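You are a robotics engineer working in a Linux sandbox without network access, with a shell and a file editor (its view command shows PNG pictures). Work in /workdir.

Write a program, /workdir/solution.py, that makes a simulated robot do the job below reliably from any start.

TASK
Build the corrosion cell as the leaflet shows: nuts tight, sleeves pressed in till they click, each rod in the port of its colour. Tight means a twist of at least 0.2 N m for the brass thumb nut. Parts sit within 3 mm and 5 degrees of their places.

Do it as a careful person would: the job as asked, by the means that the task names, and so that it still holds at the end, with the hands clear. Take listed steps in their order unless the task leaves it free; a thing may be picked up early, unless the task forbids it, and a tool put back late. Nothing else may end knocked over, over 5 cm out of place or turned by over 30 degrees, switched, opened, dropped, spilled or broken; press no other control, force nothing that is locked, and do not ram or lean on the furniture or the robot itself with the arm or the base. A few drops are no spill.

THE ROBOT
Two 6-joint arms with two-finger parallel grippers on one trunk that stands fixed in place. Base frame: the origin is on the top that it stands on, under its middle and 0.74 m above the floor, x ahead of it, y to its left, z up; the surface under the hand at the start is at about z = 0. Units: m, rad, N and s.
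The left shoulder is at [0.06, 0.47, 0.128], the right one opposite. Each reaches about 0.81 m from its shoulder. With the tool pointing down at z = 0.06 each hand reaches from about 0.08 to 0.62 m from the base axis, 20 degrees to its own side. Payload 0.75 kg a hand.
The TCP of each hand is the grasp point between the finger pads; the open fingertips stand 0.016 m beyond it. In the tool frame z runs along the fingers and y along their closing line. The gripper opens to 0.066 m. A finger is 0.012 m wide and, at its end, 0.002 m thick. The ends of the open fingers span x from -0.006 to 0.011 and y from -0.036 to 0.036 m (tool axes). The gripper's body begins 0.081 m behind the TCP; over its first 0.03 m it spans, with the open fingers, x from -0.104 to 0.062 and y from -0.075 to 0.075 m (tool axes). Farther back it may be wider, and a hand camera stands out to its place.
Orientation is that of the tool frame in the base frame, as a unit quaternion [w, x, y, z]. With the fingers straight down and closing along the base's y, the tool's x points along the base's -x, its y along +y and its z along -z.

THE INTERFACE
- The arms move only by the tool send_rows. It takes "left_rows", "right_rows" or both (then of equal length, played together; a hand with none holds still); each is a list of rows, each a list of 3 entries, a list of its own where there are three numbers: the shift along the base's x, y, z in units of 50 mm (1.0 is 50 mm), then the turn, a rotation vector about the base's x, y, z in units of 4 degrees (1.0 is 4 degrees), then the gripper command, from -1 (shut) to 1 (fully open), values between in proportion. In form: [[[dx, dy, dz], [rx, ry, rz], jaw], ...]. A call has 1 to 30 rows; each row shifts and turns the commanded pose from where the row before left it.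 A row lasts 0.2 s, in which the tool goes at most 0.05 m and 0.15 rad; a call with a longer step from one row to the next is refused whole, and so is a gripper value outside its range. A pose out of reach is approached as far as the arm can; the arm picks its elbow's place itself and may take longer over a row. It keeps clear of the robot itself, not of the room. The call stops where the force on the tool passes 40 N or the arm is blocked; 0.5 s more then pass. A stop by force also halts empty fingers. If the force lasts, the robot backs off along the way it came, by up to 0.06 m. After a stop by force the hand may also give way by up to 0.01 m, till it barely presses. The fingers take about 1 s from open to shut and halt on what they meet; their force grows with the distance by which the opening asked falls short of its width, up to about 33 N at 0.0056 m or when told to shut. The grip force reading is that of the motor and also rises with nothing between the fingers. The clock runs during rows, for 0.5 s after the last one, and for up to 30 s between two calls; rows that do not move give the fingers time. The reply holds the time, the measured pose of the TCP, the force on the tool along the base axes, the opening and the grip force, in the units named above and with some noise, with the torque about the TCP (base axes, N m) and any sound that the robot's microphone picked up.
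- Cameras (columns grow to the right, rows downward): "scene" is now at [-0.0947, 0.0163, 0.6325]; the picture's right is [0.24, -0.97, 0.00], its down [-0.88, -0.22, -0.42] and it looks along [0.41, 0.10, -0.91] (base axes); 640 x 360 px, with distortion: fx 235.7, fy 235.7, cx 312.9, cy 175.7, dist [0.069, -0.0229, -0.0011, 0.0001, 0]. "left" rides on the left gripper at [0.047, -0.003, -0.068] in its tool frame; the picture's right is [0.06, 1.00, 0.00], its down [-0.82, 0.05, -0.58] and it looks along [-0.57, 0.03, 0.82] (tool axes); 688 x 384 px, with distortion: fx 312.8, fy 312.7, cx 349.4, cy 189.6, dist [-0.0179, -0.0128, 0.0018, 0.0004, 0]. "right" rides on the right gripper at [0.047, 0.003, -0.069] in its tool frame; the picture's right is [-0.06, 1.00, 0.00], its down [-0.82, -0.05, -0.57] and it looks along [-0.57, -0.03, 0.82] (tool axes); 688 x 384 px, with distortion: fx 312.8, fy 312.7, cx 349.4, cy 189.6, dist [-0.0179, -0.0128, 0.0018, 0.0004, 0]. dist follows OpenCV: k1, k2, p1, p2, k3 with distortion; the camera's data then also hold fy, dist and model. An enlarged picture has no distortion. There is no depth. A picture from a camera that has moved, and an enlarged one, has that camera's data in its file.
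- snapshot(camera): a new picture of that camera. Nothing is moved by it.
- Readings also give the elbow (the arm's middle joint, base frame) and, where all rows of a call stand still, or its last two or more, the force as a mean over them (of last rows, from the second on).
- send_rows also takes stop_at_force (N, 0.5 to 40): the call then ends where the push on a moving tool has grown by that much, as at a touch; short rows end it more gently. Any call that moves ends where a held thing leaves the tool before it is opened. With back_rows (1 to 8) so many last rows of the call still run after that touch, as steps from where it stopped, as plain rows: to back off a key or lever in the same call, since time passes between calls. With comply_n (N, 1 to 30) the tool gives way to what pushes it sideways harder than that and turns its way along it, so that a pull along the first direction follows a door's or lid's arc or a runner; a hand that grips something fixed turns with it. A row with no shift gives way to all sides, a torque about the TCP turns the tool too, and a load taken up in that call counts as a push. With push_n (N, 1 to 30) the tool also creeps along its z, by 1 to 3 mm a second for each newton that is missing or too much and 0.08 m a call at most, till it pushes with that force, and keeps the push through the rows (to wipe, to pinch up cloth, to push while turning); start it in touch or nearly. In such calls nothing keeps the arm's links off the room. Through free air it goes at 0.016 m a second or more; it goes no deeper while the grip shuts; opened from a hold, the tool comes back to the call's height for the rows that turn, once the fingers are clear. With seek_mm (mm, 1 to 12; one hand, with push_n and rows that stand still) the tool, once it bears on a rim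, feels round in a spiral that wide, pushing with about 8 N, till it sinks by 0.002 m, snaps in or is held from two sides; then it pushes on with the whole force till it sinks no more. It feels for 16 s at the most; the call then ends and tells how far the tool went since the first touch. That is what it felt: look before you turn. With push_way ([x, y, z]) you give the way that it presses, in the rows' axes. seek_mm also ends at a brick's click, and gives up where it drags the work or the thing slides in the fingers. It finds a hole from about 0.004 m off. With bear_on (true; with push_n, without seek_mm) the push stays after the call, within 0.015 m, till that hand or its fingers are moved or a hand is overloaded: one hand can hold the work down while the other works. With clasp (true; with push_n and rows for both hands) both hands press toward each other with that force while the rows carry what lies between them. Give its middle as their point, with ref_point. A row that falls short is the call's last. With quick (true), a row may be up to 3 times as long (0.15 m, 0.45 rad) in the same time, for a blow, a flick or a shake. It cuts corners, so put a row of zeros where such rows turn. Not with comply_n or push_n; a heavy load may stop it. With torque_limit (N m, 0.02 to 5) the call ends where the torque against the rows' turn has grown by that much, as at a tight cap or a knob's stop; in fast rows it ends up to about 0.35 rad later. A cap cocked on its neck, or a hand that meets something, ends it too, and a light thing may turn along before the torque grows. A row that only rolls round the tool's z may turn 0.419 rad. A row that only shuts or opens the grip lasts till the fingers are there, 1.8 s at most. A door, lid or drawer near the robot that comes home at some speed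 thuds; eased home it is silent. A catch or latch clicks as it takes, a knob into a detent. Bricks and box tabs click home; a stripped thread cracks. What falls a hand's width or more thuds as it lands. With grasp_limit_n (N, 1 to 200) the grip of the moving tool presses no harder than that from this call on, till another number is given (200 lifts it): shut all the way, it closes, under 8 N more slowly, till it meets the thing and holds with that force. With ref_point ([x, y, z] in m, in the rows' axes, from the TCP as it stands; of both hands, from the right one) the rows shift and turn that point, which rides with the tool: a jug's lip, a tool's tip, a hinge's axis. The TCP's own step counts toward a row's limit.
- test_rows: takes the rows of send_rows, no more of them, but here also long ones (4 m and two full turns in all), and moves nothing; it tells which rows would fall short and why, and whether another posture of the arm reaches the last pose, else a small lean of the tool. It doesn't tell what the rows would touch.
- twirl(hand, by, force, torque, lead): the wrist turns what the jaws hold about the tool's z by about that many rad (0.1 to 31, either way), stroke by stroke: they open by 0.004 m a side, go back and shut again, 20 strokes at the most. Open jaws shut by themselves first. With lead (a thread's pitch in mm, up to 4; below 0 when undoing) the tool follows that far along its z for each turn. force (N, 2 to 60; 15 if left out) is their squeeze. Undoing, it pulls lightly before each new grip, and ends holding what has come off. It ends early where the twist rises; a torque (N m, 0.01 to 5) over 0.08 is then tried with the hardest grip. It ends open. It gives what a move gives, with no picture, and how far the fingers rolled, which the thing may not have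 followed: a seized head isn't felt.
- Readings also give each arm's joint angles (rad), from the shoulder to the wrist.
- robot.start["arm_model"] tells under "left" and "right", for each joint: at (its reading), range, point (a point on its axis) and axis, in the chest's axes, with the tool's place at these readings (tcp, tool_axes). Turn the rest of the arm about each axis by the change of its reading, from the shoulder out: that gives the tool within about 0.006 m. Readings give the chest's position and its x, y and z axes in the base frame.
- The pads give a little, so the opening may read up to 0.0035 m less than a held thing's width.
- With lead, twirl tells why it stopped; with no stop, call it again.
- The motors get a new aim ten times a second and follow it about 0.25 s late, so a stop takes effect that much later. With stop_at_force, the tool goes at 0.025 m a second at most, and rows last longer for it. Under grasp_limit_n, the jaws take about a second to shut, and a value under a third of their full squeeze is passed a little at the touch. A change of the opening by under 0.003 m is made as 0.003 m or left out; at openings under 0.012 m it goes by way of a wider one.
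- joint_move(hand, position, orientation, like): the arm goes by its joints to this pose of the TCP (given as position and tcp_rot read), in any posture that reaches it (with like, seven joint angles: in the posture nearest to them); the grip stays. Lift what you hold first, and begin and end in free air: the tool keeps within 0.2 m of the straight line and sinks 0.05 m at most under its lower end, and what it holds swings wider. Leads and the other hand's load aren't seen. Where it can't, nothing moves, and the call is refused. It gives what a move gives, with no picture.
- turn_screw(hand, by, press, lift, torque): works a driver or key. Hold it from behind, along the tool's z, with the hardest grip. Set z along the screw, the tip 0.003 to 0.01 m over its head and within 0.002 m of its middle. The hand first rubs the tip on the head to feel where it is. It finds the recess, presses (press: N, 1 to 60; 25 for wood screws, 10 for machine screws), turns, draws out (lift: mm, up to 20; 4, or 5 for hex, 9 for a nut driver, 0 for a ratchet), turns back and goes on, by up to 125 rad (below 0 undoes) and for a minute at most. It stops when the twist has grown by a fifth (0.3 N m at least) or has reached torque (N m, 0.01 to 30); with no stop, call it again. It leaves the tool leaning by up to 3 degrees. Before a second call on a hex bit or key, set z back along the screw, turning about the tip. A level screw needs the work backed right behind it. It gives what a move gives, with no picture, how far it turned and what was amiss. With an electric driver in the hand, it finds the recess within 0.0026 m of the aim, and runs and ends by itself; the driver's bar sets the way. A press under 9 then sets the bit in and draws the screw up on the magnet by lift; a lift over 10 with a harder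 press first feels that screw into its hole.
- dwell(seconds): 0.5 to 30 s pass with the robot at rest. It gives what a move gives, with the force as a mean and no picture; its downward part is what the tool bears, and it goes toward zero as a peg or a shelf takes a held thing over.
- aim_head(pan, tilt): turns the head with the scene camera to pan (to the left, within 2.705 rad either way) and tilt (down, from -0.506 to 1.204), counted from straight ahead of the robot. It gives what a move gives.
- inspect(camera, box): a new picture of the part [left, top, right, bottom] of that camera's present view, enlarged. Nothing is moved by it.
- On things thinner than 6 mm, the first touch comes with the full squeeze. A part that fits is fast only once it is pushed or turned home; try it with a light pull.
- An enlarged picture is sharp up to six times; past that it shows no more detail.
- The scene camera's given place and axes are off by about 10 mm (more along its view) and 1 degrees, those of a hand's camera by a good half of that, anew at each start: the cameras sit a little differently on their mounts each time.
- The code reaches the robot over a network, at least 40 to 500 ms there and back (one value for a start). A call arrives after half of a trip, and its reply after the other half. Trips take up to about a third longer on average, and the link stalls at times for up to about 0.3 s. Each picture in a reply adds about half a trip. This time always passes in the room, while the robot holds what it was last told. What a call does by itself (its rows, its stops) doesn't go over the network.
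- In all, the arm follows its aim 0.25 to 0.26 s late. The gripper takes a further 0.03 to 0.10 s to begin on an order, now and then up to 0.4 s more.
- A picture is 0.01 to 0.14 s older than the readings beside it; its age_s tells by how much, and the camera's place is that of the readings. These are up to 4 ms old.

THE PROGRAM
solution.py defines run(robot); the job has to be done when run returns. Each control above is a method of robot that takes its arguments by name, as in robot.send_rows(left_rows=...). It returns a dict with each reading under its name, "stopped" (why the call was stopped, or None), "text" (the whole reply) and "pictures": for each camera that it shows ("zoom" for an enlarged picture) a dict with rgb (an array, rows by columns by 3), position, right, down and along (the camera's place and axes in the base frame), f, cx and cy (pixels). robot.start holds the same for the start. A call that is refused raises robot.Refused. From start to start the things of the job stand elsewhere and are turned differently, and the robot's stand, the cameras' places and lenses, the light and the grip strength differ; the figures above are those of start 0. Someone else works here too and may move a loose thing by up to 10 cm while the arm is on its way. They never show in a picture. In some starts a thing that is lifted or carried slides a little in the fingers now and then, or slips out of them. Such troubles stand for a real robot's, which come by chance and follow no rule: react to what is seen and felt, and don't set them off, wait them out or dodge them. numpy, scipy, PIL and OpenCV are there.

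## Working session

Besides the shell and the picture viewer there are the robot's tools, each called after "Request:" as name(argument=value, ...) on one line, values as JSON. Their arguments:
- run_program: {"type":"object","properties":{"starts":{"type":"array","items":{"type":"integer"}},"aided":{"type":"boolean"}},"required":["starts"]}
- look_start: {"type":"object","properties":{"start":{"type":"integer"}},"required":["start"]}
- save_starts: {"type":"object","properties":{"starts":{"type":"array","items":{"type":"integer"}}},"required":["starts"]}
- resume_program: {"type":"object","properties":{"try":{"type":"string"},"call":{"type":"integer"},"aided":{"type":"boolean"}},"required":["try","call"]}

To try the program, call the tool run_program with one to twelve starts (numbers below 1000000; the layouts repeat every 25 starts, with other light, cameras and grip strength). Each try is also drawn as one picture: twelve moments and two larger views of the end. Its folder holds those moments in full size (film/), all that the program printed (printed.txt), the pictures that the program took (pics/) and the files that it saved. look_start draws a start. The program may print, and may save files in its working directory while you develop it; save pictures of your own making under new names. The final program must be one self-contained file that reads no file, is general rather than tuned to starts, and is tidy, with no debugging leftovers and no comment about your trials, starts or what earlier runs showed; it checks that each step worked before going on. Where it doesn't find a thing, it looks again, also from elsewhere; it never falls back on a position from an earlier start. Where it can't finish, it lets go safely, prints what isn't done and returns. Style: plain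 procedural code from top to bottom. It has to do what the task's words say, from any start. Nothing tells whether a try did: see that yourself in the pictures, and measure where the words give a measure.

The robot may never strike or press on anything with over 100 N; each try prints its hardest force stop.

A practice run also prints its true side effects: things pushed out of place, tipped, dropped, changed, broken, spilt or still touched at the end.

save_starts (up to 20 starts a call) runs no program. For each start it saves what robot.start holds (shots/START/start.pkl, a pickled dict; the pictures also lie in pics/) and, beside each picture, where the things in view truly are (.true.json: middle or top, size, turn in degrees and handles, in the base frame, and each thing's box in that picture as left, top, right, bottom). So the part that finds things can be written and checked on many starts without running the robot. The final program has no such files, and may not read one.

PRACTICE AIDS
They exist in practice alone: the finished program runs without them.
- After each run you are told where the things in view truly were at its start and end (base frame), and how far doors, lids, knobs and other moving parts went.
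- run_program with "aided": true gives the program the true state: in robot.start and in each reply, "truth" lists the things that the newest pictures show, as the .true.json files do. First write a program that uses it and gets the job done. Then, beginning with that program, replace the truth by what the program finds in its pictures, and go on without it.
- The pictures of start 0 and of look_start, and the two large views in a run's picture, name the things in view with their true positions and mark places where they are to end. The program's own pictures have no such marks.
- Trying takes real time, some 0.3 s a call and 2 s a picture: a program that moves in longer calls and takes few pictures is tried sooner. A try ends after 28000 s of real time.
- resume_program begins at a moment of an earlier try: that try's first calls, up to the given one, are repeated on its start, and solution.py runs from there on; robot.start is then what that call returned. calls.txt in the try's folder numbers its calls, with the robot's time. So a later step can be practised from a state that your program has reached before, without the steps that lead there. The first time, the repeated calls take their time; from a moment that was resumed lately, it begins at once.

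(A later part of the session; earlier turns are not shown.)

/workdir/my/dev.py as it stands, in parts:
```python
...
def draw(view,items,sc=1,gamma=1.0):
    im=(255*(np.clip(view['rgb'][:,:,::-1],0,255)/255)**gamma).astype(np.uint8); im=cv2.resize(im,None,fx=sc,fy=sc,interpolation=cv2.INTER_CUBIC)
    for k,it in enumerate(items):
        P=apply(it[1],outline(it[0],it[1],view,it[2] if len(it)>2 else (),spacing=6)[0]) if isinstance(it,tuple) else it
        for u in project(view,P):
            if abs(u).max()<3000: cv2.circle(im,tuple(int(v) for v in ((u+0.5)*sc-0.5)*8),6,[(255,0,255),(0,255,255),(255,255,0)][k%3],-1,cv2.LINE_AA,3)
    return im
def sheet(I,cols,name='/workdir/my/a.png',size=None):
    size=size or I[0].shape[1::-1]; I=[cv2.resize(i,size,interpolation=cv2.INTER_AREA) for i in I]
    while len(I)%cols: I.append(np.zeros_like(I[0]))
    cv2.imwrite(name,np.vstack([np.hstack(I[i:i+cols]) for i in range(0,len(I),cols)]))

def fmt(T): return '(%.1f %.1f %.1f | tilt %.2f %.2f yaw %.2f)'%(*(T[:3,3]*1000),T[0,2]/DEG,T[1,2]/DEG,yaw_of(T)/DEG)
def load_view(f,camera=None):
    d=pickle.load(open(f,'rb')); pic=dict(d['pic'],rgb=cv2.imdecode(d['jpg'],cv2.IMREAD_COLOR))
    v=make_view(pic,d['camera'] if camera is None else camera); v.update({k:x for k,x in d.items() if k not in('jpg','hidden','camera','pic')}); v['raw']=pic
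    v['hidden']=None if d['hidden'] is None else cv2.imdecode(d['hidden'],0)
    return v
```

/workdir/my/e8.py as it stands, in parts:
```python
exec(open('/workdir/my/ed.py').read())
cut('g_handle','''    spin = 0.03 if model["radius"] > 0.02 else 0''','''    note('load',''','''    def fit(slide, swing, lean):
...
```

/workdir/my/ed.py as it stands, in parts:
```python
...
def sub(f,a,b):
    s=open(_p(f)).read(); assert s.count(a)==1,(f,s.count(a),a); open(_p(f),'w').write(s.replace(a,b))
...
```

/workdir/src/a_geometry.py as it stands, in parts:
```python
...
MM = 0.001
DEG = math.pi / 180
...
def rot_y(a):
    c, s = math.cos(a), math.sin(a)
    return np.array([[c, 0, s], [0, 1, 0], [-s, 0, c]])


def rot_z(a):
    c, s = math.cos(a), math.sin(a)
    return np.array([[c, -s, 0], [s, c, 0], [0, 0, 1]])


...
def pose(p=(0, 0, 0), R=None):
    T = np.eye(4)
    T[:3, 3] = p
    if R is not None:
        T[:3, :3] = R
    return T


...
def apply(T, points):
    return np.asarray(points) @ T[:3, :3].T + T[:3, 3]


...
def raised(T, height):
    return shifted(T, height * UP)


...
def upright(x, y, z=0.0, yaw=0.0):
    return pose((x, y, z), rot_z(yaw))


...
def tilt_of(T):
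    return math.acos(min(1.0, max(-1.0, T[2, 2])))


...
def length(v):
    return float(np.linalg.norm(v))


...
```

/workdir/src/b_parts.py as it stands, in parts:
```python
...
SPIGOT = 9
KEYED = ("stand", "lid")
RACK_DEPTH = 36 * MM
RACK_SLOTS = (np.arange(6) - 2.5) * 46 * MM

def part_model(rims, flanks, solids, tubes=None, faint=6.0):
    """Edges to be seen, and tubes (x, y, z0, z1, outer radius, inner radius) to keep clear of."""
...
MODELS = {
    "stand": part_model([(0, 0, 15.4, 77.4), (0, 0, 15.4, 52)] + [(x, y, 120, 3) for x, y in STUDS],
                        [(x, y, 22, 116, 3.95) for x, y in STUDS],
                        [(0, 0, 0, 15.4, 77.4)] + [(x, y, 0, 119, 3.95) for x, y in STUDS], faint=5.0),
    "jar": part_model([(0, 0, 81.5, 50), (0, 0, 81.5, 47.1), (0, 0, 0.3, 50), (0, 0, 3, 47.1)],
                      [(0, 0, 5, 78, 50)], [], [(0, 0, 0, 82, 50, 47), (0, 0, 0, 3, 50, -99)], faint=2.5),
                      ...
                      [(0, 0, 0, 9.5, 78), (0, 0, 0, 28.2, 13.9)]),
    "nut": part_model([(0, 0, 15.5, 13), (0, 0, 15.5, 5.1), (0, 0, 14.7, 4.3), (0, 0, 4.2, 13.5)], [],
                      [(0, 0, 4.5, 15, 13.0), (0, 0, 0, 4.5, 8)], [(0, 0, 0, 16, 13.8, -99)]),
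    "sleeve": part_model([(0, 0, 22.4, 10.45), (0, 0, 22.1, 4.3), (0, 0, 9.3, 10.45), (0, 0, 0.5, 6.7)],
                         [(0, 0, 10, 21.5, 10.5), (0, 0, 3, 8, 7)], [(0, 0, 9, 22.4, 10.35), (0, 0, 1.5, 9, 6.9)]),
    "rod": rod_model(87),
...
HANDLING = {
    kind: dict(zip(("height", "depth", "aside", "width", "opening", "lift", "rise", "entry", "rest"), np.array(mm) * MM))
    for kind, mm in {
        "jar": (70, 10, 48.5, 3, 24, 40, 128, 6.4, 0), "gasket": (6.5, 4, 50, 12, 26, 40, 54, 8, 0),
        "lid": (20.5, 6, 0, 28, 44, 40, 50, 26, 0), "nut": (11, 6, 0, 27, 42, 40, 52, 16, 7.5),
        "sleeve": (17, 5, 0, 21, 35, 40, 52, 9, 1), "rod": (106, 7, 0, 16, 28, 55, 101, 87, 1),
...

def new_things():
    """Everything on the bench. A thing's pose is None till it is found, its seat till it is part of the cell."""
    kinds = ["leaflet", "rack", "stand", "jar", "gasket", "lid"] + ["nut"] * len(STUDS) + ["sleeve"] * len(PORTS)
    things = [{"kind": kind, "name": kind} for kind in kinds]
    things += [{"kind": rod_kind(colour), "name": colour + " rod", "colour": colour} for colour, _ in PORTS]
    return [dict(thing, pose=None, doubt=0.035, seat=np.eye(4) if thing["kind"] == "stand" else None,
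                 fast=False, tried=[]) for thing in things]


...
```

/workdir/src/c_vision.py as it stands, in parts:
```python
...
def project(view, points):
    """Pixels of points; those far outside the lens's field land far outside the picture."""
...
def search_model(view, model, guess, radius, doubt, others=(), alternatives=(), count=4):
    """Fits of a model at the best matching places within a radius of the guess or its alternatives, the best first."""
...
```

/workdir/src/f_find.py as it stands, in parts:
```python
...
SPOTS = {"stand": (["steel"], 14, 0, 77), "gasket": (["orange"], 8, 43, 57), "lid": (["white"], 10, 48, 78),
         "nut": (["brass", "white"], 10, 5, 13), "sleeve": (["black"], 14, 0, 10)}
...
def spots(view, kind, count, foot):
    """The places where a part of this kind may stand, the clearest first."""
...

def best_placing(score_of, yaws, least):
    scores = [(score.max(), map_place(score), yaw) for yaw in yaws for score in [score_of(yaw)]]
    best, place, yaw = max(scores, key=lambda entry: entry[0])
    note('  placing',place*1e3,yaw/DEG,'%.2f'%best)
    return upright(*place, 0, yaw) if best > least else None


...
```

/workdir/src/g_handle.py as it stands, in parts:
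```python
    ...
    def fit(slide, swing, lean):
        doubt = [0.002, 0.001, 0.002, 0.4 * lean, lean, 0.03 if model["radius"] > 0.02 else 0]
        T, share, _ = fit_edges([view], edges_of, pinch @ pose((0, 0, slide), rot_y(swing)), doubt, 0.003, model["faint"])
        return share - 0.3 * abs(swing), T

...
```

```bash
cd /workdir; cat src/i_steps.py src/z_main.py; cat my/z_hooks.py my/y3.py my/ed.py
```

```text
# ---------------------------------------------------------------- putting a part in its place

def look_at_cell(arm, heading=0.0):
    """Views the cell from above and measures where it stands."""
    mark = cell_mark(arm["things"])
    travel(arm, viewpoint(arm, apply(the(arm["things"], "stand")["pose"], (0, 0, 0.08)), 0.24, heading))
    locate(arm, mark, 0.012)


def check_seated(arm, part, seat):
    """Looks whether a part that was let go sits on its seat, and if so makes it part of the cell."""
    things, kind = arm["things"], part["kind"]
    stand, pinch = the(things, "stand"), (0, 0, HANDLING[kind]["height"])
    for heading in (None, 0.0, 1.6)[1 if MODELS[kind]["radius"] > 0.02 else 0:]:
        part["pose"] = stand["pose"] @ seat
        if heading is not None:
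            travel(arm, viewpoint(arm, apply(part["pose"], pinch), 0.2, heading))
        if kind != "lid":
            locate(arm, cell_mark(things), 0.008)
        part["pose"] = stand["pose"] @ seat
        T = measure(arm, part, 0.008)
        if T is not None:
            error = apply(T, pinch) - apply(part["pose"], pinch)
            note('seated',part['name'],error*1e3)
            if length(error[:2]) < 3 * MM and abs(error[2]) < 3 * MM:
                x, y, _ = apply(inverse(part["pose"]), T[:3, 3])
                part["seat"] = seat @ pose((x, y, 0)) if kind == "jar" else seat
                return
    part["pose"] = T
    raise Trouble("the %s does not sit in its place" % part["name"])


def install(arm, part, how, seat):
    """Takes a loose part and puts it on its seat, which is given in the stand's frame."""
    things, kind = arm["things"], part["kind"]
    stand, handling = the(things, "stand"), HANDLING[kind]
    if kind == "lid":
        look_at_cell(arm)
    pick(arm, part, how)
    seat = seat @ turned_to_suit(arm, stand["pose"] @ seat)
    travel(arm, raised(stand["pose"] @ seat, handling["rise"]) @ inverse(arm["grip"]))
    see_load(arm)
    if kind != "lid":
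        locate(arm, cell_mark(things), 0.012)
    before = clicks(arm)
    lower(arm, stand["pose"] @ seat, handling["entry"], handling["rest"])
    if kind == "sleeve" and how[1] < 7 * DEG:
        press(arm, stand["pose"] @ seat @ inverse(arm["grip"]), before)
    let_go(arm)
    part["fast"] = clicks(arm) > before if kind == "sleeve" else kind != "nut"
    if clicks(arm) < before:
        in_port(things, "sleeve", seat)["fast"] = False
    check_seated(arm, part, raised(seat, 0.0 if part["fast"] else handling["rest"]))


def in_turn(job, parts, seats):
    """The parts, led by the one for the first of the seats, chosen such that one hand reaches each part and its seat."""
    cell = the(job["things"], "stand")["pose"]
    costs = [[min(max(0, reach_of(arm, part["pose"]) - 0.5) ** 2 + 3 * max(0, reach_of(arm, cell @ seat) - 0.5) ** 2
                  for arm in job["arms"]) for part in parts] for seat in seats]
    return [parts[i] for i in linear_sum_assignment(costs)[1]]


def bring_nearer(job, part, seat):
    """Moves a part to a free place on the bench from which it can be brought to its seat. Returns whether it could."""
    arms, room = job["arms"], MODELS[part["kind"]]["radius"] + 0.025
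    places = lattice(0.12, 0.42, -0.36, 0.36, 0, 0, 0.03)
    free = distances(places + 0.01 * UP, obstacles(job["things"], [part]))
    places = [upright(*p, yaw_of(part["pose"])) for p, gap in zip(places, free) if gap > room]
    places.sort(key=lambda T: max(reach_of(arm, T) for arm in arms))
    while places and "rod" not in part["kind"]:
        place = places[0]
        cost, arm, how = plan_grasp(arms, part, place)
        if cost < math.inf and plan_grasp(arms, dict(part, pose=place, tried=[]), seat)[0] < math.inf:
            note('PLAN','NEARER',arm['side'],np.array(how[:2])/DEG,cost,fmt(place))
            pick(arm, part, how)
            set_down(arm, place @ turned_to_suit(arm, place))
            part["tried"] = []
            return True
        places = [T for T in places if apart(T, place) > 0.1]
    return False


def install_next(job, name, seats):
    """Puts one of the loose parts of this name on the first of the seats that are left for them."""
    things = job["things"]
    find(job, things)
    parts = in_turn(job, [thing for thing in things if thing["name"] == name and thing["seat"] is None], seats)
    seat = the(things, "stand")["pose"] @ seats[0]
    for _ in range(3):
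        for part in parts:
            cost, arm, how = plan_grasp(job["arms"], part, seat)
            note('PLAN',part['name'],arm and arm['side'],how and np.array(how[:2])/DEG,cost)
            if cost < math.inf:
                return install(arm, part, how, seats[0])
        if not any(bring_nearer(job, part, seat) for part in parts):
            the(things, "leaflet")["doubt"] = -SPARE
    raise Trouble("no hand can bring the %s to its place" % name)


# ---------------------------------------------------------------- working on a part in the cell

def upright_hand(job, part, opening, pose_of, turns):
    """The arm, and heading and pitch, with which a hand works on a part of the cell as nearly upright as can be."""
    around, options = obstacles(job["things"], [part]), []
    for arm in job["arms"]:
        for pitch in np.arange(9) * 1.5 * DEG:
            for heading in bearing(arm["side"], part["pose"][:3, 3]) + np.array(turns):
                T = pose_of(part, heading, pitch)
                cost = pose_cost(arm, [T, backed_off(T, HOVER)], opening, around)
                options.append((cost + 12 * pitch, len(options), arm, heading, pitch))
    cost, _, arm, heading, pitch = min(options)
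    note('UPRIGHT',part['name'],arm['side'],heading/DEG,pitch/DEG,cost)
    if cost == math.inf:
        raise Trouble("no hand reaches the %s in its place" % part["name"])
    return arm, heading, pitch


def hover_over(job, part, opening, pose_of, turns):
    """Brings a hand over a part of the cell, measures the cell, and returns the arm, its heading and its pitch."""
    find(job, job["things"])
    arm, heading, pitch = upright_hand(job, part, opening, pose_of, turns)
    arm["opening"] = opening
    travel(arm, backed_off(pose_of(part, heading, pitch), HOVER))
    locate(arm, cell_mark(job["things"]), 0.012)
    return arm, heading, pitch


# ---------------------------------------------------------------- the sleeves

# The height, on each part, of the face that the fingertips press on, and their opening for it.
PRESSING = {"sleeve": (0.0225, 0.0125), "rod": (0.113, 0.008), "long rod": (0.131, 0.008)}


def in_port(things, kind, seat):
    """The sleeve or rod that sits on the axis of a seat, or None."""
    return next((t for t in things if kind in t["kind"] and t["seat"] is not None and apart(t["seat"], seat) < 0.01), None)


def press(arm, T, before):
    """Pushes straight down, ever harder, till one more click is heard or the hand sinks past T."""
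    start = arm["q"].copy()
    for force in np.arange(9, 39, 3):
        if clicks(arm) > before or hand_at(arm)[2, 3] < T[2, 3] - 0.003 or length(arm["force"]) > 36:
            return
        if play(arm, [start - force * levers(arm, start)[:, 2] / STIFFNESS] * 2):
            return
        note('press',force,(hand_at(arm)[:3,3]-T[:3,3])*1e3,arm['force'],arm['width'])


def fingertips_on(part, heading, pitch):
    R = tool_axes(heading, pitch)
    return pose(apply(part["pose"], (0, 0, PRESSING[part["kind"]][0])) - R @ TIP, R)


def press_home(job, sleeve):
    """Presses with the fingertips on a sleeve that stands in its port, or on the cap of the rod in it."""
    part = in_port(job["things"], "rod", sleeve["seat"]) or sleeve
    arm, heading, pitch = hover_over(job, part, PRESSING[part["kind"]][1], fingertips_on, HEADINGS)
    T, before = fingertips_on(part, heading, pitch), clicks(arm)
    close_in(arm, raised(T, 0.005 if part is sleeve else 0.013))
    dip(arm, hand_at(arm)[2, 3] - T[2, 3] + 0.002)
    press(arm, T, before)
    glide(arm, hand_at(arm))
    lift(arm, 0.05)
    if clicks(arm) > before:
        sleeve["fast"] = True


# ---------------------------------------------------------------- the nuts

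LEAD = 1.25 * MM / (2 * math.pi)    # the thread's way for each rad
SNUG, TIGHT, FIRM = 0.1, 0.22, 0.3      # twists in N m; the task asks for 0.2
NUT_OPENING = 0.037


def on_nut(nut, heading, pitch):
    return grasp_pose("nut", nut["pose"], heading, pitch)


def nut_height(nut):
    return nut["seat"][2, 3] - NUT_SEAT * MM


def set_nut_height(things, nut, height):
    nut["seat"] = raised(nut["seat"], float(np.clip(height, 0, HANDLING["nut"]["rest"])) - nut_height(nut))
    nut["pose"] = the(things, "stand")["pose"] @ nut["seat"]


def surround_nut(job, nut):
    """Puts open fingers round a nut on its stud. Returns the arm and the angles between which its hand can roll."""
    arm, heading, pitch = hover_over(job, nut, NUT_OPENING + 0.003, on_nut, [0.0])
    close_in(arm, on_nut(nut, heading, pitch))
    around, balls, span = obstacles(job["things"], [nut]), hand_points(NUT_OPENING), []
    for sign in (-1, 1):
        postures = [np.r_[arm["aim"][:5], sign * a] for a in np.arange(0.5, 2.65, 0.15)]
        free = [clearance(arm["side"], q, hand_at(arm, q), balls[len(FINGER_POINTS) * 2:], around) > 0.012 for q in postures]
        span.append(postures[max(0, (free + [False]).index(False) - 1)][5])
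    note('span',span)
    return arm, span


def regrip(arm, nut, angle, force):
    """Lets go of the nut, rolls back to an angle, follows the nut down and grips it again."""
    set_opening(arm, NUT_OPENING)
    stopped = roll(arm, angle)
    for attempt in range(3):
        above = hand_at(arm)[2, 3] - on_nut(nut, 0.0, 0.0)[2, 3]
        if above > (1.2 + attempt) * MM and not stopped:
            learn_sag(arm, 1.0 if attempt else 0.0)
            dip(arm, above - 0.3 * MM)
    shut(arm, force)
    note('regrip',(hand_at(arm)[:3,3]-on_nut(nut,0,0)[:3,3])*1e3,arm['width'],arm['reply'][arm['side']+'_grip_force'])
    if stopped or not grips(arm, "nut"):
        raise Trouble("the fingers lost a nut")


def turn_nut(arm, nut, angle, step, **limit):
    """Rolls the gripped nut on by an angle. Returns whether the twist reached the limit on the way."""
    start, height = arm["q"][5], nut_height(nut)
    set_nut_height(arm["things"], nut, height - angle * LEAD)
    stopped = roll(arm, arm["aim"][5] + angle, step, **limit)
    note('turned %.2f of %.2f'%(arm['q'][5]-start,angle),limit,'lag %.1f torque %.2f'%((arm['aim'][5]-arm['q'][5])*1e3,arm['reply'][arm['side']+'_ft_torque'][2]),arm['force'],(hand_at(arm)[:3,3]-on_nut(nut,0,0)[:3,3])*1e3)
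    set_nut_height(arm["things"], nut, height - (arm["q"][5] - start) * LEAD)
    if not grips(arm, "nut") or stopped and "torque" not in stopped:
        raise Trouble("the fingers lost a nut")
    return bool(stopped)


def leave_nut(arm):
    set_opening(arm, NUT_OPENING)
    lift(arm, 0.05)


def run_down(job, nut):
    """Spins a nut down, with a light grip, till it is a little above the lid, which one nut alone would tilt."""
    arm, (low, high) = surround_nut(job, nut)
    while nut_height(nut) > 1.4 * MM:
        angle = min(high - low, (nut_height(nut) - 1.2 * MM) / LEAD)
        regrip(arm, nut, max(low, min(-angle / 2, high - angle)), 14)
        turn_nut(arm, nut, angle, 0.4)
    leave_nut(arm)


def snug_down(job, nut):
    """Turns a nut till it bears on the lid."""
    arm, (low, high) = surround_nut(job, nut)
    for _ in range(math.ceil(30 / (high - low))):
        regrip(arm, nut, low, 200)
        if turn_nut(arm, nut, high - low, 0.3, torque_limit=SNUG):
            return leave_nut(arm)
    raise Trouble("a nut does not come down on the lid")


def tighten(job, nut):
    """Turns a nut in short strokes, since slipping fingers drag the cell, till it is tight, and then a little more."""
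    arm, _ = surround_nut(job, nut)
    for _ in range(12):
        regrip(arm, nut, -0.5, 200)
        if turn_nut(arm, nut, 0.8, 0.1, torque_limit=TIGHT):
            nut["fast"] = True
            turn_nut(arm, nut, 0.45, 0.08, torque_limit=FIRM)
            return leave_nut(arm)
    raise Trouble("a nut does not get tight")
# ---------------------------------------------------------------- the job

def persist(job, step, *arguments, tries=5):
    """Carries out a step; after trouble it frees the hands and begins the step again."""
    for attempt in range(tries):
        try:
            for arm in job["arms"] if attempt else ():
                back_off(arm)
            note('STEP',step.__name__,[a for a in arguments if isinstance(a,str)],checkpoint(job))
            return step(job, *arguments)
        except (Trouble, job["robot"].Refused) as trouble:
            note('TROUBLE',trouble,trouble_picture(job))
            print("Trouble:", trouble)
    raise Trouble("a step failed %d times" % tries)


def install_all(job, name, places):
    """Puts the parts of a name on their seats, given in mm in the stand's frame."""
    seats = [pose(np.array(place) * MM) for place in places]
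    for done in range(len(seats) - sum(t["name"] == name and t["seat"] is None for t in job["things"]), len(seats)):
        persist(job, install_next, name, seats[done:], tries=7)


def press_sleeves(job):
    """Presses on the sleeves, on those in doubt first, till there has been a click for every one."""
    sleeves, arm = [thing for thing in job["things"] if thing["kind"] == "sleeve"], job["arms"][0]
    for also_fast in (False, False, True):
        for sleeve in sleeves:
            if clicks(arm) < len(sleeves) and (also_fast or not sleeve["fast"]):
                persist(job, press_home, sleeve, tries=3)
    for sleeve in sleeves:
        sleeve["fast"] = sleeve["fast"] or clicks(arm) >= len(sleeves)


def build_cell(job):
    """The leaflet's steps, in their order."""
    things = job["things"]
    of_kind = lambda kind: [thing for thing in things if thing["kind"] == kind]
    install_all(job, "jar", [(0, 0, JAR_SEAT)])
    install_all(job, "gasket", [(*the(things, "jar")["seat"][:2, 3] / MM, GASKET_SEAT)])
    install_all(job, "lid", [(0, 0, LID_SEAT)])

    install_all(job, "nut", [(x, y, NUT_SEAT) for x, y in STUDS])
    if len(loose(things, "sleeve")) == len(PORTS):
        for step in (run_down, snug_down, tighten):
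            for nut in of_kind("nut"):
                persist(job, step, nut, tries=3)

    install_all(job, "sleeve", [(x, y, LID_SEAT + z - SPIGOT) for _, (x, y, z) in PORTS[::-1]])
    press_sleeves(job)

    for colour in dict(PORTS):
        install_all(job, colour + " rod", [(x, y, ROD_SEAT) for c, (x, y, _) in PORTS if c == colour])
    press_sleeves(job)


def new_job(robot):
    things, sounds = new_things(), []
    right, left = (new_arm(robot, side, things, sounds) for side in ("right", "left"))
    right["other"], left["other"] = left, right
    return {"robot": robot, "things": things, "arms": [right, left], "eye": np.eye(4)}


def clear_the_view(job):
    """Lifts the hands well over the bench, of which nothing is known yet, and turns the head toward it."""
    for arm in job["arms"]:
        if hand_at(arm)[2, 3] < 0.3:
            play_freely(arm, [arm["aim"] - SHOULDER_JOINT * a for a in (0.1, 0.2, 0.3)])
        park(arm)
    job["robot"].aim_head(pan=0.0, tilt=1.0)


def clear_the_hands(job):
    for arm in job["arms"]:
        if arm["load"] is not None:
            back_off(arm)
        park(arm)


def free_the_hands(job):
    for arm in job["arms"]:
        if arm["load"] is not None:
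            set_down_here(arm)
        park(arm)


def run(robot):
    job = new_job(robot)
    try:
        persist(job, clear_the_view)
        persist(job, calibrate_all)
        build_cell(job)
    except Trouble as trouble:
        print("Stopped:", trouble)
    for step, tries in ((clear_the_hands, 3), (free_the_hands, 1)):
        try:
            persist(job, step, tries=tries)
        except Trouble:
            print("The hands are not clear.")
    parts = [thing for thing in job["things"] if thing["kind"] in HANDLING]
    undone = [part["name"] + (" not in place" if part["seat"] is None else " not fast")
              for part in parts if part["seat"] is None or not part["fast"]]
    print("Not done: " + ", ".join(undone) if undone else "The cell is built.")
# ---- development hooks (not part of the final program)
import os as _os, pickle as _pk, time as _time, traceback as _tb
np.set_printoptions(precision=2,suppress=True,linewidth=200)
_LOG=open('log.txt','w'); _os.makedirs('dbg',exist_ok=True); _os.makedirs('states',exist_ok=True)
_S={'calls':0,'clock':0,'n':0,'t0':_time.time(),'truth':None}
def note(*a): print('[%d|%.0f|%.0f]'%(_S['calls'],_S['clock'],_time.time()-_S['t0']),*a,file=_LOG,flush=True)
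def fmt(T): return '(%.1f %.1f %.1f | tilt %.1f %.1f yaw %.1f)'%(*(T[:3,3]*1000),T[0,2]/DEG,T[1,2]/DEG,yaw_of(T)/DEG)
def tru(kind,T):
    w={'rod':'electrode','long rod':'electrode'}.get(kind,kind); c=[t for t in _S['truth'] or [] if t['name'].split()[-1] in (w,kind.split()[-1])]
    if not c: return ''
    t=min(c,key=lambda t:length(np.subtract(t['centre'][:2],T[:2,3])))
    return 'TRUE %.0f %.0f z %.0f..%.0f yaw %s'%(t['centre'][0]*1e3,t['centre'][1]*1e3,t['foot_top_z'][0]*1e3,t['foot_top_z'][1]*1e3,t.get('yaw')) if length(np.subtract(t['centre'][:2],T[:2,3]))<0.06 else ''
class Wrap:
    def __init__(s,rb): s.rb=rb; s.start=rb.start; s.Refused=rb.Refused
    def __getattr__(s,name):
        def call(**k):
            r=getattr(s.rb,name)(**k); _S['calls']+=1; _S['clock']=r.get('clock',_S['clock'])
            if r.get('truth'): _S['truth']=r['truth']
            extra=[l for l in r['text'].split('\n') if not l.startswith(('clock','left_','right_','chest','head pan','left joints allow','right joints allow','taken')) and 'times; it has' not in l]
            if name not in('snapshot','inspect','joint_move') and (r['stopped'] or 'heard' in r['text'] or 'out of reach' in r['text'] or 'push_n' in k):
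                h=k.get('hand') or ('left' if 'left_rows' in k else 'right')
                note('   >',name,'F',r.get(h+'_ft_force'),'w',r.get(h+'_gripper_width'),'|',' / '.join(extra)[:420])
            return r
        return call
def _draw(view,P):
    im=np.ascontiguousarray((255*(np.clip(view['rgb'][:,:,::-1],0,255)/255)**0.8).astype(np.uint8))
    for k,pts in enumerate(P):
        for u in project(view,pts):
            if abs(u).max()<3000: cv2.circle(im,tuple(int(v) for v in u*8),7,[(255,0,255),(0,255,255),(255,255,0)][k%3],-1,cv2.LINE_AA,3)
    return im
def dbg(view,name,*items,others=(),**extra):
    _S['n']+=1; f='dbg/%03d_%s'%(_S['n'],name.replace(' ','_'))
    cv2.imwrite(f+'.jpg',_draw(view,[apply(T,outline(MODELS[k],T,view,others,7)[0]) for k,T in items]))
    d={k:v for k,v in view.items() if k not in('rgb','raw','hidden','hsv')}; d['pic']={k:v for k,v in view['raw'].items() if k!='rgb'}
    d['jpg']=cv2.imencode('.jpg',np.clip(view['raw']['rgb'],0,255).astype(np.uint8),[cv2.IMWRITE_JPEG_QUALITY,97])[1]; d['hidden']=None if view['hidden'] is None else cv2.imencode('.png',view['hidden'])[1]; d.update(extra,others=others)
    _pk.dump(d,open(f+'.pkl','wb'))
    return '#%d'%_S['n']
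_make_view=make_view
def make_view(picture,camera):
    v=_make_view(picture,camera); v['raw']=picture; return v
def checkpoint(job):
    rb=job['robot']
    for o in [job]+job['arms']: o['robot']=None
    _pk.dump(dict(job=job,calls=_S['calls'],pictures={k:dict(p,rgb=p['rgb'][:,:,:1]*0) for k,p in rb.start['pictures'].items()}),open('states/%d.pkl'%_S['calls'],'wb'))
    for o in [job]+job['arms']: o['robot']=rb
    return ''
def trouble_picture(job):
    return _tb.format_exc().strip().split('\n')[-3].strip()[-60:]
def load_state(path,robot):
    pass
    d=_pk.load(open(path,'rb')); _S['calls']=d['calls']; robot.start=dict(robot.start,pictures=d['pictures']); job=d['job']
    for o in [job]+job['arms']: o['robot']=robot
    for t in job['things']: t.setdefault('tried',[])
    return job
_run=run
def run(robot):
    try: _run(Wrap(robot))
    finally: note('END','rss %.0f MB cpu %.0f'%(_res.getrusage(0).ru_maxrss/1e3,_time.process_time())); print('calls',_S['calls'],'clock %.0f'%_S['clock'],'real %.0f'%(_time.time()-_S['t0']))
import resource as _res
_end=note
def fix_state(job):
    if np.shape(job['eye'])==(6,): job['eye']=nudged(np.eye(4),job['eye'])
    return job
def nearest(job,name,xy):
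    return min([t for t in job['things'] if t['name']==name and t['pose'] is not None and t['seat'] is None],key=lambda t:length(t['pose'][:2,3]-xy))
def drop(job,part,x,y,z,tilt):
    place=upright(x,y,0)
    cost,arm,how=plan_grasp(job['arms'],part,upright(x,y,0.05 if 'rod' in part['kind'] else 0)); pick(arm,part,how)
    P=place@turned_to_suit(arm,raised(place,0.05)); P=raised(P,z); T=P@inverse(arm['grip'])
    T=pose(T[:3,3],T[:3,:3]@rot_y(tilt*DEG)); travel(arm,T)
    set_opening(arm,0.04); arm['load']=None; part['pose']=None; arm['robot'].dwell(seconds=1.0); lift(arm,0.08); look(arm)
    show_truth('after drop',part['name'])
def show_truth(tag,name):
    note(tag,[(t['name'],np.round(np.array(t['centre'])*1e3),np.round(np.array(t['foot_top_z'])*1e3),t.get('yaw'),t.get('size')) for t in _S['truth'] if name.split()[-1] in t['name'].split() and t['foot_top_z'][0]<0.2])
def _run(robot):
    job=fix_state(load_state('/workdir/runs/033_start10/states/190.pkl',robot)); things=job['things']
    for name,xy,to in [('sleeve',(.322,.084),(.33,.33,.025,0)),('sleeve',(.329,.028),(.22,.27,.045,0)),('sleeve',(.316,-.021),(.32,.18,.09,5)),
                       ('sleeve',(.172,-.213),(.2,-.22,.04,20)),('nut',(.461,-.292),(.42,.0,.11,35)),('red rod',(.364,-.134),(.2,.13,.04,-8))]:
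        try: drop(job,nearest(job,name,xy),*to)
        except Trouble as e:
            note('TROUBLE',e); [back_off(a) for a in job['arms']]
    v=scene_view(job); robot.snapshot(camera='scene'); truth=list(_S['truth'])
    for n in ('sleeve','nut','rod'): show_truth('scene',n)
    spots_=[np.array([.19,-.09,.02])]+[np.array(t['centre']) for t in truth if any(w in t['name'] for w in('sleeve','nut','graphite')) and t['centre'][2]<0.04 and not any(p['pose'] is not None and p['kind'] in('nut','sleeve') and length(p['pose'][:2,3]-t['centre'][:2])<0.02 for p in things)]
    for p in spots_:
        arm=min(job['arms'],key=lambda a:reach_of(a,pose(p))); arm['opening']=FULL_OPENING
        for dist,h,pt in ((0.28,0,0),(0.16,0.0,0.3 if p is spots_[0] else 0),(0.16,1.5,0)):
            try: travel(arm,viewpoint(arm,p,dist,h,pt))
            except Trouble as e: note('no view',e); continue
            v=look(arm); a=dbg(v,'whole',p=p,truth=_S['truth']); v=look(arm,lattice(-1,1,-1,1,-1,1,2)*0.03+p); note('view',p*1e3,a,dbg(v,'zoom',p=p,truth=_S['truth']))
    for arm in job['arms']: park(arm)
    note('END STATE',checkpoint(job))
import glob as _g
def _p(f): return _g.glob('/workdir/src/'+f+'*')[0]
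def sub(f,a,b):
    s=open(_p(f)).read(); assert s.count(a)==1,(f,s.count(a),a); open(_p(f),'w').write(s.replace(a,b))
def cut(f,start,end,new):
    s=open(_p(f)).read(); i=s.index(start); j=len(s) if end is None else s.index(end,i); open(_p(f),'w').write(s[:i]+new+s[j:])
```

```bash
cd /workdir; cat my/t42.py; echo ------; cat my/t43.py; echo ------; cat my/dev.py; cat my/lg.sh; grep -n "scene \[\|view" runs/034_start10/log.txt | tail -22 | cut -c1-700
```

```text
exec(open('/workdir/my/dev.py').read())
import time
def note(*a): pass
def lies(kind,middle):
    c=pose((0,0,-HANDLING[kind]['height']))
    R=[np.eye(3),rot_y(math.pi)]+[rot_z(a)@rot_y(math.pi/2) for a in np.arange(12)*30*DEG]
    return [pose(middle,r)@c for r in R]
I=[]
for n,kind,z in [(25,'nut',.02),(27,'nut',.02),(37,'sleeve',0),(45,'sleeve',0),(49,'sleeve',0),(51,'sleeve',0)]:
    v=load_view('runs/034_start10/dbg/%03d_zoom.pkl'%n); p=v['p'].copy()
    col='brass' if kind=='nut' else 'black'
    pl=spots(v,kind,3,z); p[:2]=min(pl,key=lambda q:length(q-p[:2]))
    G=lies(kind,p); t=time.time()
    f=search_model(v,MODELS[kind],G[0],0.01,[0.006]*3+[0.15,0.15,0],(),G[1:],6)
    print(n,[(round(s,2),round(tilt_of(T)/DEG)) for T,s,_ in f],fmt(f[0][0]),'%.1fs'%(time.time()-t))
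    im=draw(v,[(MODELS[kind],f[0][0])],3); u=(project(v,p)*3).astype(int); u=np.clip(u,200,np.array(im.shape[1::-1])-200); I.append(im[u[1]-200:u[1]+200,u[0]-200:u[0]+200])
sheet(I,3)
------
exec(open('/workdir/my/dev.py').read())
def note(*a): pass
for kind,ns,z in (('nut',(23,25,27),.0154),('sleeve',(47,49,51),0)):
    res=[]
    for n in ns:
        v=load_view('runs/034_start10/dbg/%03d_zoom.pkl'%n); p=v['p'].copy()
        pl=spots(v,kind,3,z); p[:2]=min(pl,key=lambda q:length(q-p[:2]))
        G=pose((*p[:2],z+(0.0155 if kind=='nut' else 0.0224)),rot_y(math.pi))
        T,s,_=search_model(v,MODELS[kind],G,0.008,[0.004,0.004,0.0005,0.004,0.004,0],[(MODELS['lid']['solids'],upright(.168,-.031,.094))])[0]
        a=np.linspace(0,2*math.pi,90); rs=np.arange(3,10,0.2)
        prof=np.array([sample(v['rgb'],project(v,apply(T,np.c_[r*MM*np.cos(a),r*MM*np.sin(a),0*a]))[None])[0] for r in rs])
        g=np.median(np.linalg.norm(prof[2:]-prof[:-2],axis=2),axis=1)
        print(kind,n,fmt(T),'%.2f'%s,' '.join('%.1f:%.0f'%(r,x) for r,x in zip(rs[1:],g) if x>4))
------
import sys,pickle,glob,os
for f in sorted(glob.glob('/workdir/src/[a-z]_*.py')): exec(compile(open(f).read(),f,'exec'))
np.set_printoptions(precision=2,suppress=True,linewidth=200)
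def draw(view,items,sc=1,gamma=1.0):
    im=(255*(np.clip(view['rgb'][:,:,::-1],0,255)/255)**gamma).astype(np.uint8); im=cv2.resize(im,None,fx=sc,fy=sc,interpolation=cv2.INTER_CUBIC)
    for k,it in enumerate(items):
        P=apply(it[1],outline(it[0],it[1],view,it[2] if len(it)>2 else (),spacing=6)[0]) if isinstance(it,tuple) else it
        for u in project(view,P):
            if abs(u).max()<3000: cv2.circle(im,tuple(int(v) for v in ((u+0.5)*sc-0.5)*8),6,[(255,0,255),(0,255,255),(255,255,0)][k%3],-1,cv2.LINE_AA,3)
    return im
def sheet(I,cols,name='/workdir/my/a.png',size=None):
    size=size or I[0].shape[1::-1]; I=[cv2.resize(i,size,interpolation=cv2.INTER_AREA) for i in I]
    while len(I)%cols: I.append(np.zeros_like(I[0]))
    cv2.imwrite(name,np.vstack([np.hstack(I[i:i+cols]) for i in range(0,len(I),cols)]))

def fmt(T): return '(%.1f %.1f %.1f | tilt %.2f %.2f yaw %.2f)'%(*(T[:3,3]*1000),T[0,2]/DEG,T[1,2]/DEG,yaw_of(T)/DEG)
def load_view(f,camera=None):
    d=pickle.load(open(f,'rb')); pic=dict(d['pic'],rgb=cv2.imdecode(d['jpg'],cv2.IMREAD_COLOR))
    v=make_view(pic,d['camera'] if camera is None else camera); v.update({k:x for k,x in d.items() if k not in('jpg','hidden','camera','pic')}); v['raw']=pic
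    v['hidden']=None if d['hidden'] is None else cv2.imdecode(d['hidden'],0)
    return v
#!/bin/bash
# lg.sh rundir from to [pattern]  -> compact log lines between two call numbers
awk -F'[][|]' -v a=${2:-0} -v b=${3:-99999} '/^\[/{c=$2} c>=a&&c<=b' /workdir/runs/$(cd /workdir/runs; ls -d $1 2>/dev/null || ls -d $1*)/log.txt | grep -v '  spot\|  placing\|span\|torque grew' | grep -E "${4:-.}" | sed -E 's/ TRUE/ T/g; s/\| tilt/|/g; s/^\[([0-9]+)\|[0-9]+\|[0-9]+\]/\1/; s/ was \([^)]*\)//; s/ +/ /g; s/yaw //g; s/-0\.0 /0 /g; s/ 0\.0 / 0 /g' | cut -c1-${W:-170}
46:[301|564|573] scene view #21
47:[302|564|574] scene [('black port sleeve', array([ 256., -421.,   12.]), array([ 0., 23.]), 96.0, [0.021, 0.021, 0.023]), ('black port sleeve', array([ 189., -248.,   11.]), array([-2., 23.]), 170.0, [0.021, 0.021, 0.023]), ('black port sleeve', array([199., 277.,  11.]), array([-3., 25.]), -115.0, [0.021, 0.021, 0.023]), ('black port sleeve', array([318., 283.,  12.]), array([ 0., 23.]), 60.0, [0.021, 0.021, 0.023]), ('black port sleeve', array([ 112., -320.,   12.]), array([ 0., 23.]), 13.0, [0.021, 0.021, 0.023])]
48:[302|564|574] scene [('brass thumb nut', array([ 461., -289.,    8.]), array([ 0., 15.]), -121.0, [0.027, 0.027, 0.015]), ('brass thumb nut', array([ 535., -268.,    8.]), array([ 0., 15.]), 122.0, [0.027, 0.027, 0.015])]
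49:[302|564|574] scene [('green specimen rod', array([ 348., -269.,   77.]), array([  6., 147.]), -97.0, [0.016, 0.016, 0.141]), ('red graphite rod', array([183.,  88.,  15.]), array([-8., 38.]), -6.0, [0.016, 0.016, 0.123]), ('red graphite rod', array([ 342., -315.,   68.]), array([  6., 129.]), -97.0, [0.016, 0.016, 0.123])]
50:[305|574|580] view [190. -90.  20.] #22 #23
51:[308|578|584] view [190. -90.  20.] #24 #25
52:[311|583|589] view [190. -90.  20.] #26 #27
53:[316|598|602] view [183.  88.  15.] #28 #29
54:[319|602|606] view [183.  88.  15.] #30 #31
55:[322|607|611] view [183.  88.  15.] #32 #33
56:[326|618|621] view [ 189. -248.   11.] #34 #35
57:[329|622|625] view [ 189. -248.   11.] #36 #37
58:[332|628|630] view [ 189. -248.   11.] #38 #39
59:[337|642|642] view [199. 277.  11.] #40 #41
60:[340|646|646] view [199. 277.  11.] #42 #43
61:[343|651|651] view [199. 277.  11.] #44 #45
62:[346|656|656] view [318. 283.  12.] #46 #47
63:[349|660|660] view [318. 283.  12.] #48 #49
64:[352|665|665] view [318. 283.  12.] #50 #51
```

```bash
cd /workdir; cp -r src my/backup/src_034; cat > my/e9.py <<'EOF'
exec(open('/workdir/my/ed.py').read())
sub('b_parts','''    "nut": part_model([(0, 0, 15.5, 13), (0, 0, 15.5, 5.1), (0, 0, 14.7, 4.3), (0, 0, 4.2, 13.5)], [],
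                      [(0, 0, 4.5, 15, 13.0), (0, 0, 0, 4.5, 8)], [(0, 0, 0, 16, 13.8, -99)]),
    "sleeve": part_model([(0, 0, 22.4, 10.45), (0, 0, 22.1, 4.3), (0, 0, 9.3, 10.45), (0, 0, 0.5, 6.7)],
''','''    "nut": part_model([(0, 0, 15.5, 13), (0, 0, 15.5, 5.1), (0, 0, 14.7, 4.3), (0, 0, 4.2, 13.5), (0, 0, 0, 8.2),
                       (0, 0, 0, 4.7)], [], [(0, 0, 4.5, 15, 13.0), (0, 0, 0, 4.5, 8)], [(0, 0, 0, 16, 13.8, -99)]),
    "sleeve": part_model([(0, 0, 22.4, 10.45), (0, 0, 22.1, 4.3), (0, 0, 9.3, 10.45), (0, 0, 0.5, 6.7), (0, 0, 0, 4.6)],
''')
sub('b_parts','''KEYED = ("stand", "lid")
''','''KEYED = ("stand", "lid")
SMALL = ("nut", "sleeve", "rod", "long rod")
''')
sub('b_parts','''def new_things():''','''def lowest(kind, T):
    """The height of a part's lowest point."""
    return min(apply(T, (0, 0, z))[2] - radius * math.sin(tilt_of(T))
               for _, _, z0, z1, radius in MODELS[kind]["solids"] for z in (z0, z1)) if tilt_of(T) > 0.1 else T[2, 3]


def pinch_of(kind, T):
    return apply(T, (0, 0, HANDLING[kind]["height"]))


def resting(kind, R, place):
    """The pose of a small part that is turned by R and rests on a place."""
    T = pose(place - pinch_of(kind, pose(R=R)), R)
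    return raised(T, place[2] - lowest(kind, T))


def new_things():''')
sub('f_find','''def best_placing(''','''LEVELS = np.array([0, 15.4, 42, 104]) * MM      # of the bench, the stand's foot, the rack and the lid
LIES = {"nut": [(0, 1), (180, 1), (90, 24), (25, 8), (155, 8)], "rod": [(88, 36), (75, 36), (100, 36)]}


def fit_any_way(view, kind, place, radius, others):
    """Fits a small part that stands or lies near a place. Returns its pose and how well that fits."""
    fits = []
    for tilt, count in LIES["rod" if "rod" in kind else "nut"]:
        guess, *more = [resting(kind, rot_z(a) @ rot_y(tilt * DEG), place) for a in np.arange(count) * 2 * math.pi / count]
        lean = 0.15 if more else 0.02
        fits += search_model(view, MODELS[kind], guess, radius, [0.004] * 3 + [lean, lean, 0], others, more, 6 if more else 3)
    afloat = lambda T: np.clip(40 * (abs(LEVELS - lowest(kind, T)).min() - 2 * MM), 0, 0.2)
    note('  any way',[(round(s,2),round(tilt_of(T)/DEG),round(lowest(kind,T)*1e3)) for T,s,_ in sorted(fits,key=lambda f:-f[1])[:6]])
    return max(((T, share - afloat(T)) for T, share, _ in fits), key=lambda fit: fit[1])


def best_placing(''')
EOF
python3 my/e9.py; cat > my/t44.py <<'EOF'
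exec(open('/workdir/my/dev.py').read())
import time
def note(*a): print(*a)
I=[]
SPOTS['rod']=(['red'],8,0,9)
for n,kind,z in [(23,'nut',.0154),(25,'nut',.0154),(27,'nut',.0154),(29,'rod',0.0154),(31,'rod',.0154),(33,'rod',.0154),(35,'sleeve',0),(37,'sleeve',0),(39,'sleeve',0),(41,'sleeve',0),(43,'sleeve',0),(45,'sleeve',0),(47,'sleeve',0),(49,'sleeve',0),(51,'sleeve',0)]:
    v=load_view('runs/034_start10/dbg/%03d_%s.pkl'%((n,'zoom') if kind!='rod' else (n-1,'whole'))); p=v['p'].copy()
    pl=spots(v,kind,3,z)
    if not pl: print(n,'no spot'); continue
    p[:2]=min(pl,key=lambda q:length(q-p[:2])); p[2]=z; t=time.time()
    T,s=fit_any_way(v,kind,p,0.008,[(MODELS['lid']['solids'],upright(.168,-.031,.094))])
    print(n,kind,p*1e3,fmt(T),'tilt %.0f'%(tilt_of(T)/DEG),'%.2f'%s,'%.1fs'%(time.time()-t))
    im=draw(v,[(MODELS[kind],T)],2); u=(project(v,p)*2).astype(int); u=np.clip(u,170,np.array(im.shape[1::-1])-170); I.append(im[u[1]-170:u[1]+170,u[0]-170:u[0]+170])
sheet(I,5,size=(280,280))
EOF
python3 my/t44.py
```

```text
  any way [(0.67, 180, 13), (0.65, 16, 14), (0.65, 0, 12), (0.65, 165, 14), (0.64, 0, 12), (0.64, 0, 13)]
23 nut [ 174.  -106.    15.4] (173.1 -105.6 28.3 | tilt 0.28 0.08 yaw 30.94) tilt 180 0.67 1.3s
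  any way [(0.69, 180, 14), (0.67, 0, 11), (0.63, 1, 14), (0.61, 180, 15), (0.6, 0, 14), (0.55, 21, 14)]
25 nut [ 174.  -108.    15.4] (174.0 -105.8 29.0 | tilt -0.22 0.26 yaw -99.92) tilt 180 0.69 1.3s
  any way [(0.67, 15, 16), (0.67, 180, 13), (0.65, 180, 14), (0.64, 21, 16), (0.62, 0, 18), (0.62, 0, 17)]
27 nut [ 174.  -108.    15.4] (171.8 -107.6 18.3 | tilt 14.55 4.06 yaw 43.36) tilt 15 0.67 1.3s
  any way [(0.76, 80, 14), (0.65, 99, 17), (0.52, 86, 17), (0.5, 88, 14), (0.5, 101, 13), (0.48, 100, 15)]
29 rod [178.   60.   15.4] (206.6 151.0 17.7 | tilt -17.68 -53.50 yaw -108.66) tilt 80 0.76 1.1s
  any way [(0.64, 82, 14), (0.63, 82, 15), (0.5, 101, 15), (0.44, 74, 16), (0.38, 88, 16), (0.37, 74, 15)]
31 rod [178.   60.   15.4] (206.3 150.5 17.2 | tilt -17.07 -54.13 yaw -108.00) tilt 82 0.64 1.9s
  any way [(0.65, 100, 16), (0.64, 100, 16), (0.52, 100, 14), (0.47, 91, 10), (0.47, 90, 12), (0.45, 98, 19)]
33 rod [178.   60.   15.4] (141.7 -41.7 43.0 | tilt 19.32 53.00 yaw 69.97) tilt 100 0.65 1.5s
  any way [(0.74, 89, -1), (0.74, 89, 0), (0.74, 89, -1), (0.56, 91, -1), (0.46, 152, -1), (0.46, 82, 2)]
35 sleeve [ 190. -248.    0.] (192.5 -237.6 9.6 | tilt -10.52 -56.31 yaw -100.61) tilt 89 0.74 0.8s
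  any way [(0.69, 89, -1), (0.68, 89, 0), (0.55, 91, 0), (0.42, 147, -1), (0.4, 26, -2), (0.38, 0, -1)]
37 sleeve [ 190. -250.    0.] (193.3 -238.1 9.7 | tilt -10.57 -56.30 yaw -100.68) tilt 89 0.69 1.2s
  any way [(0.66, 89, 0), (0.65, 89, 0), (0.65, 89, -1), (0.48, 20, -2), (0.46, 91, 2), (0.46, 0, -1)]
39 sleeve [ 190. -250.    0.] (192.9 -238.4 10.0 | tilt -10.18 -56.37 yaw -100.29) tilt 89 0.66 0.8s
  any way [(0.73, 91, -2), (0.72, 89, -1), (0.72, 89, -1), (0.72, 89, -2), (0.47, 154, 0), (0.44, 152, 0)]
41 sleeve [196. 278.   0.] (188.9 284.6 9.1 | tilt 51.81 -24.46 yaw -25.25) tilt 91 0.73 1.1s
  any way [(0.71, 89, -1), (0.71, 89, -1), (0.7, 89, -1), (0.54, 91, -1), (0.39, 25, 2), (0.36, 151, -3)]
43 sleeve [206. 276.   0.] (217.3 271.1 9.4 | tilt -51.83 24.39 yaw 154.75) tilt 89 0.71 1.0s
  any way [(0.69, 89, -1), (0.65, 90, -1), (0.58, 91, 3), (0.45, 179, -2), (0.42, 0, -2), (0.42, 29, -1)]
45 sleeve [206. 276.   0.] (217.8 271.6 9.5 | tilt -51.98 24.09 yaw 155.18) tilt 89 0.69 1.1s
  any way [(0.83, 179, 0), (0.83, 179, 0), (0.75, 1, -6), (0.73, 21, -1), (0.7, 160, -2), (0.6, 161, -1)]
47 sleeve [326. 280.   0.] (326.7 279.6 22.4 | tilt -0.57 0.34 yaw -62.27) tilt 179 0.83 1.0s
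  any way [(0.76, 179, 0), (0.76, 179, 0), (0.74, 0, -8), (0.73, 0, -8), (0.58, 22, 0), (0.55, 22, -1)]
49 sleeve [326. 280.   0.] (326.6 279.4 22.8 | tilt -0.68 0.46 yaw -68.37) tilt 179 0.76 1.2s
  any way [(0.76, 0, -8), (0.7, 180, 1), (0.7, 180, 1), (0.67, 21, 2), (0.58, 20, 2), (0.54, 160, -2)]
51 sleeve [326. 280.   0.] (326.4 279.8 23.4 | tilt -0.12 -0.09 yaw 70.77) tilt 180 0.70 1.1s
```

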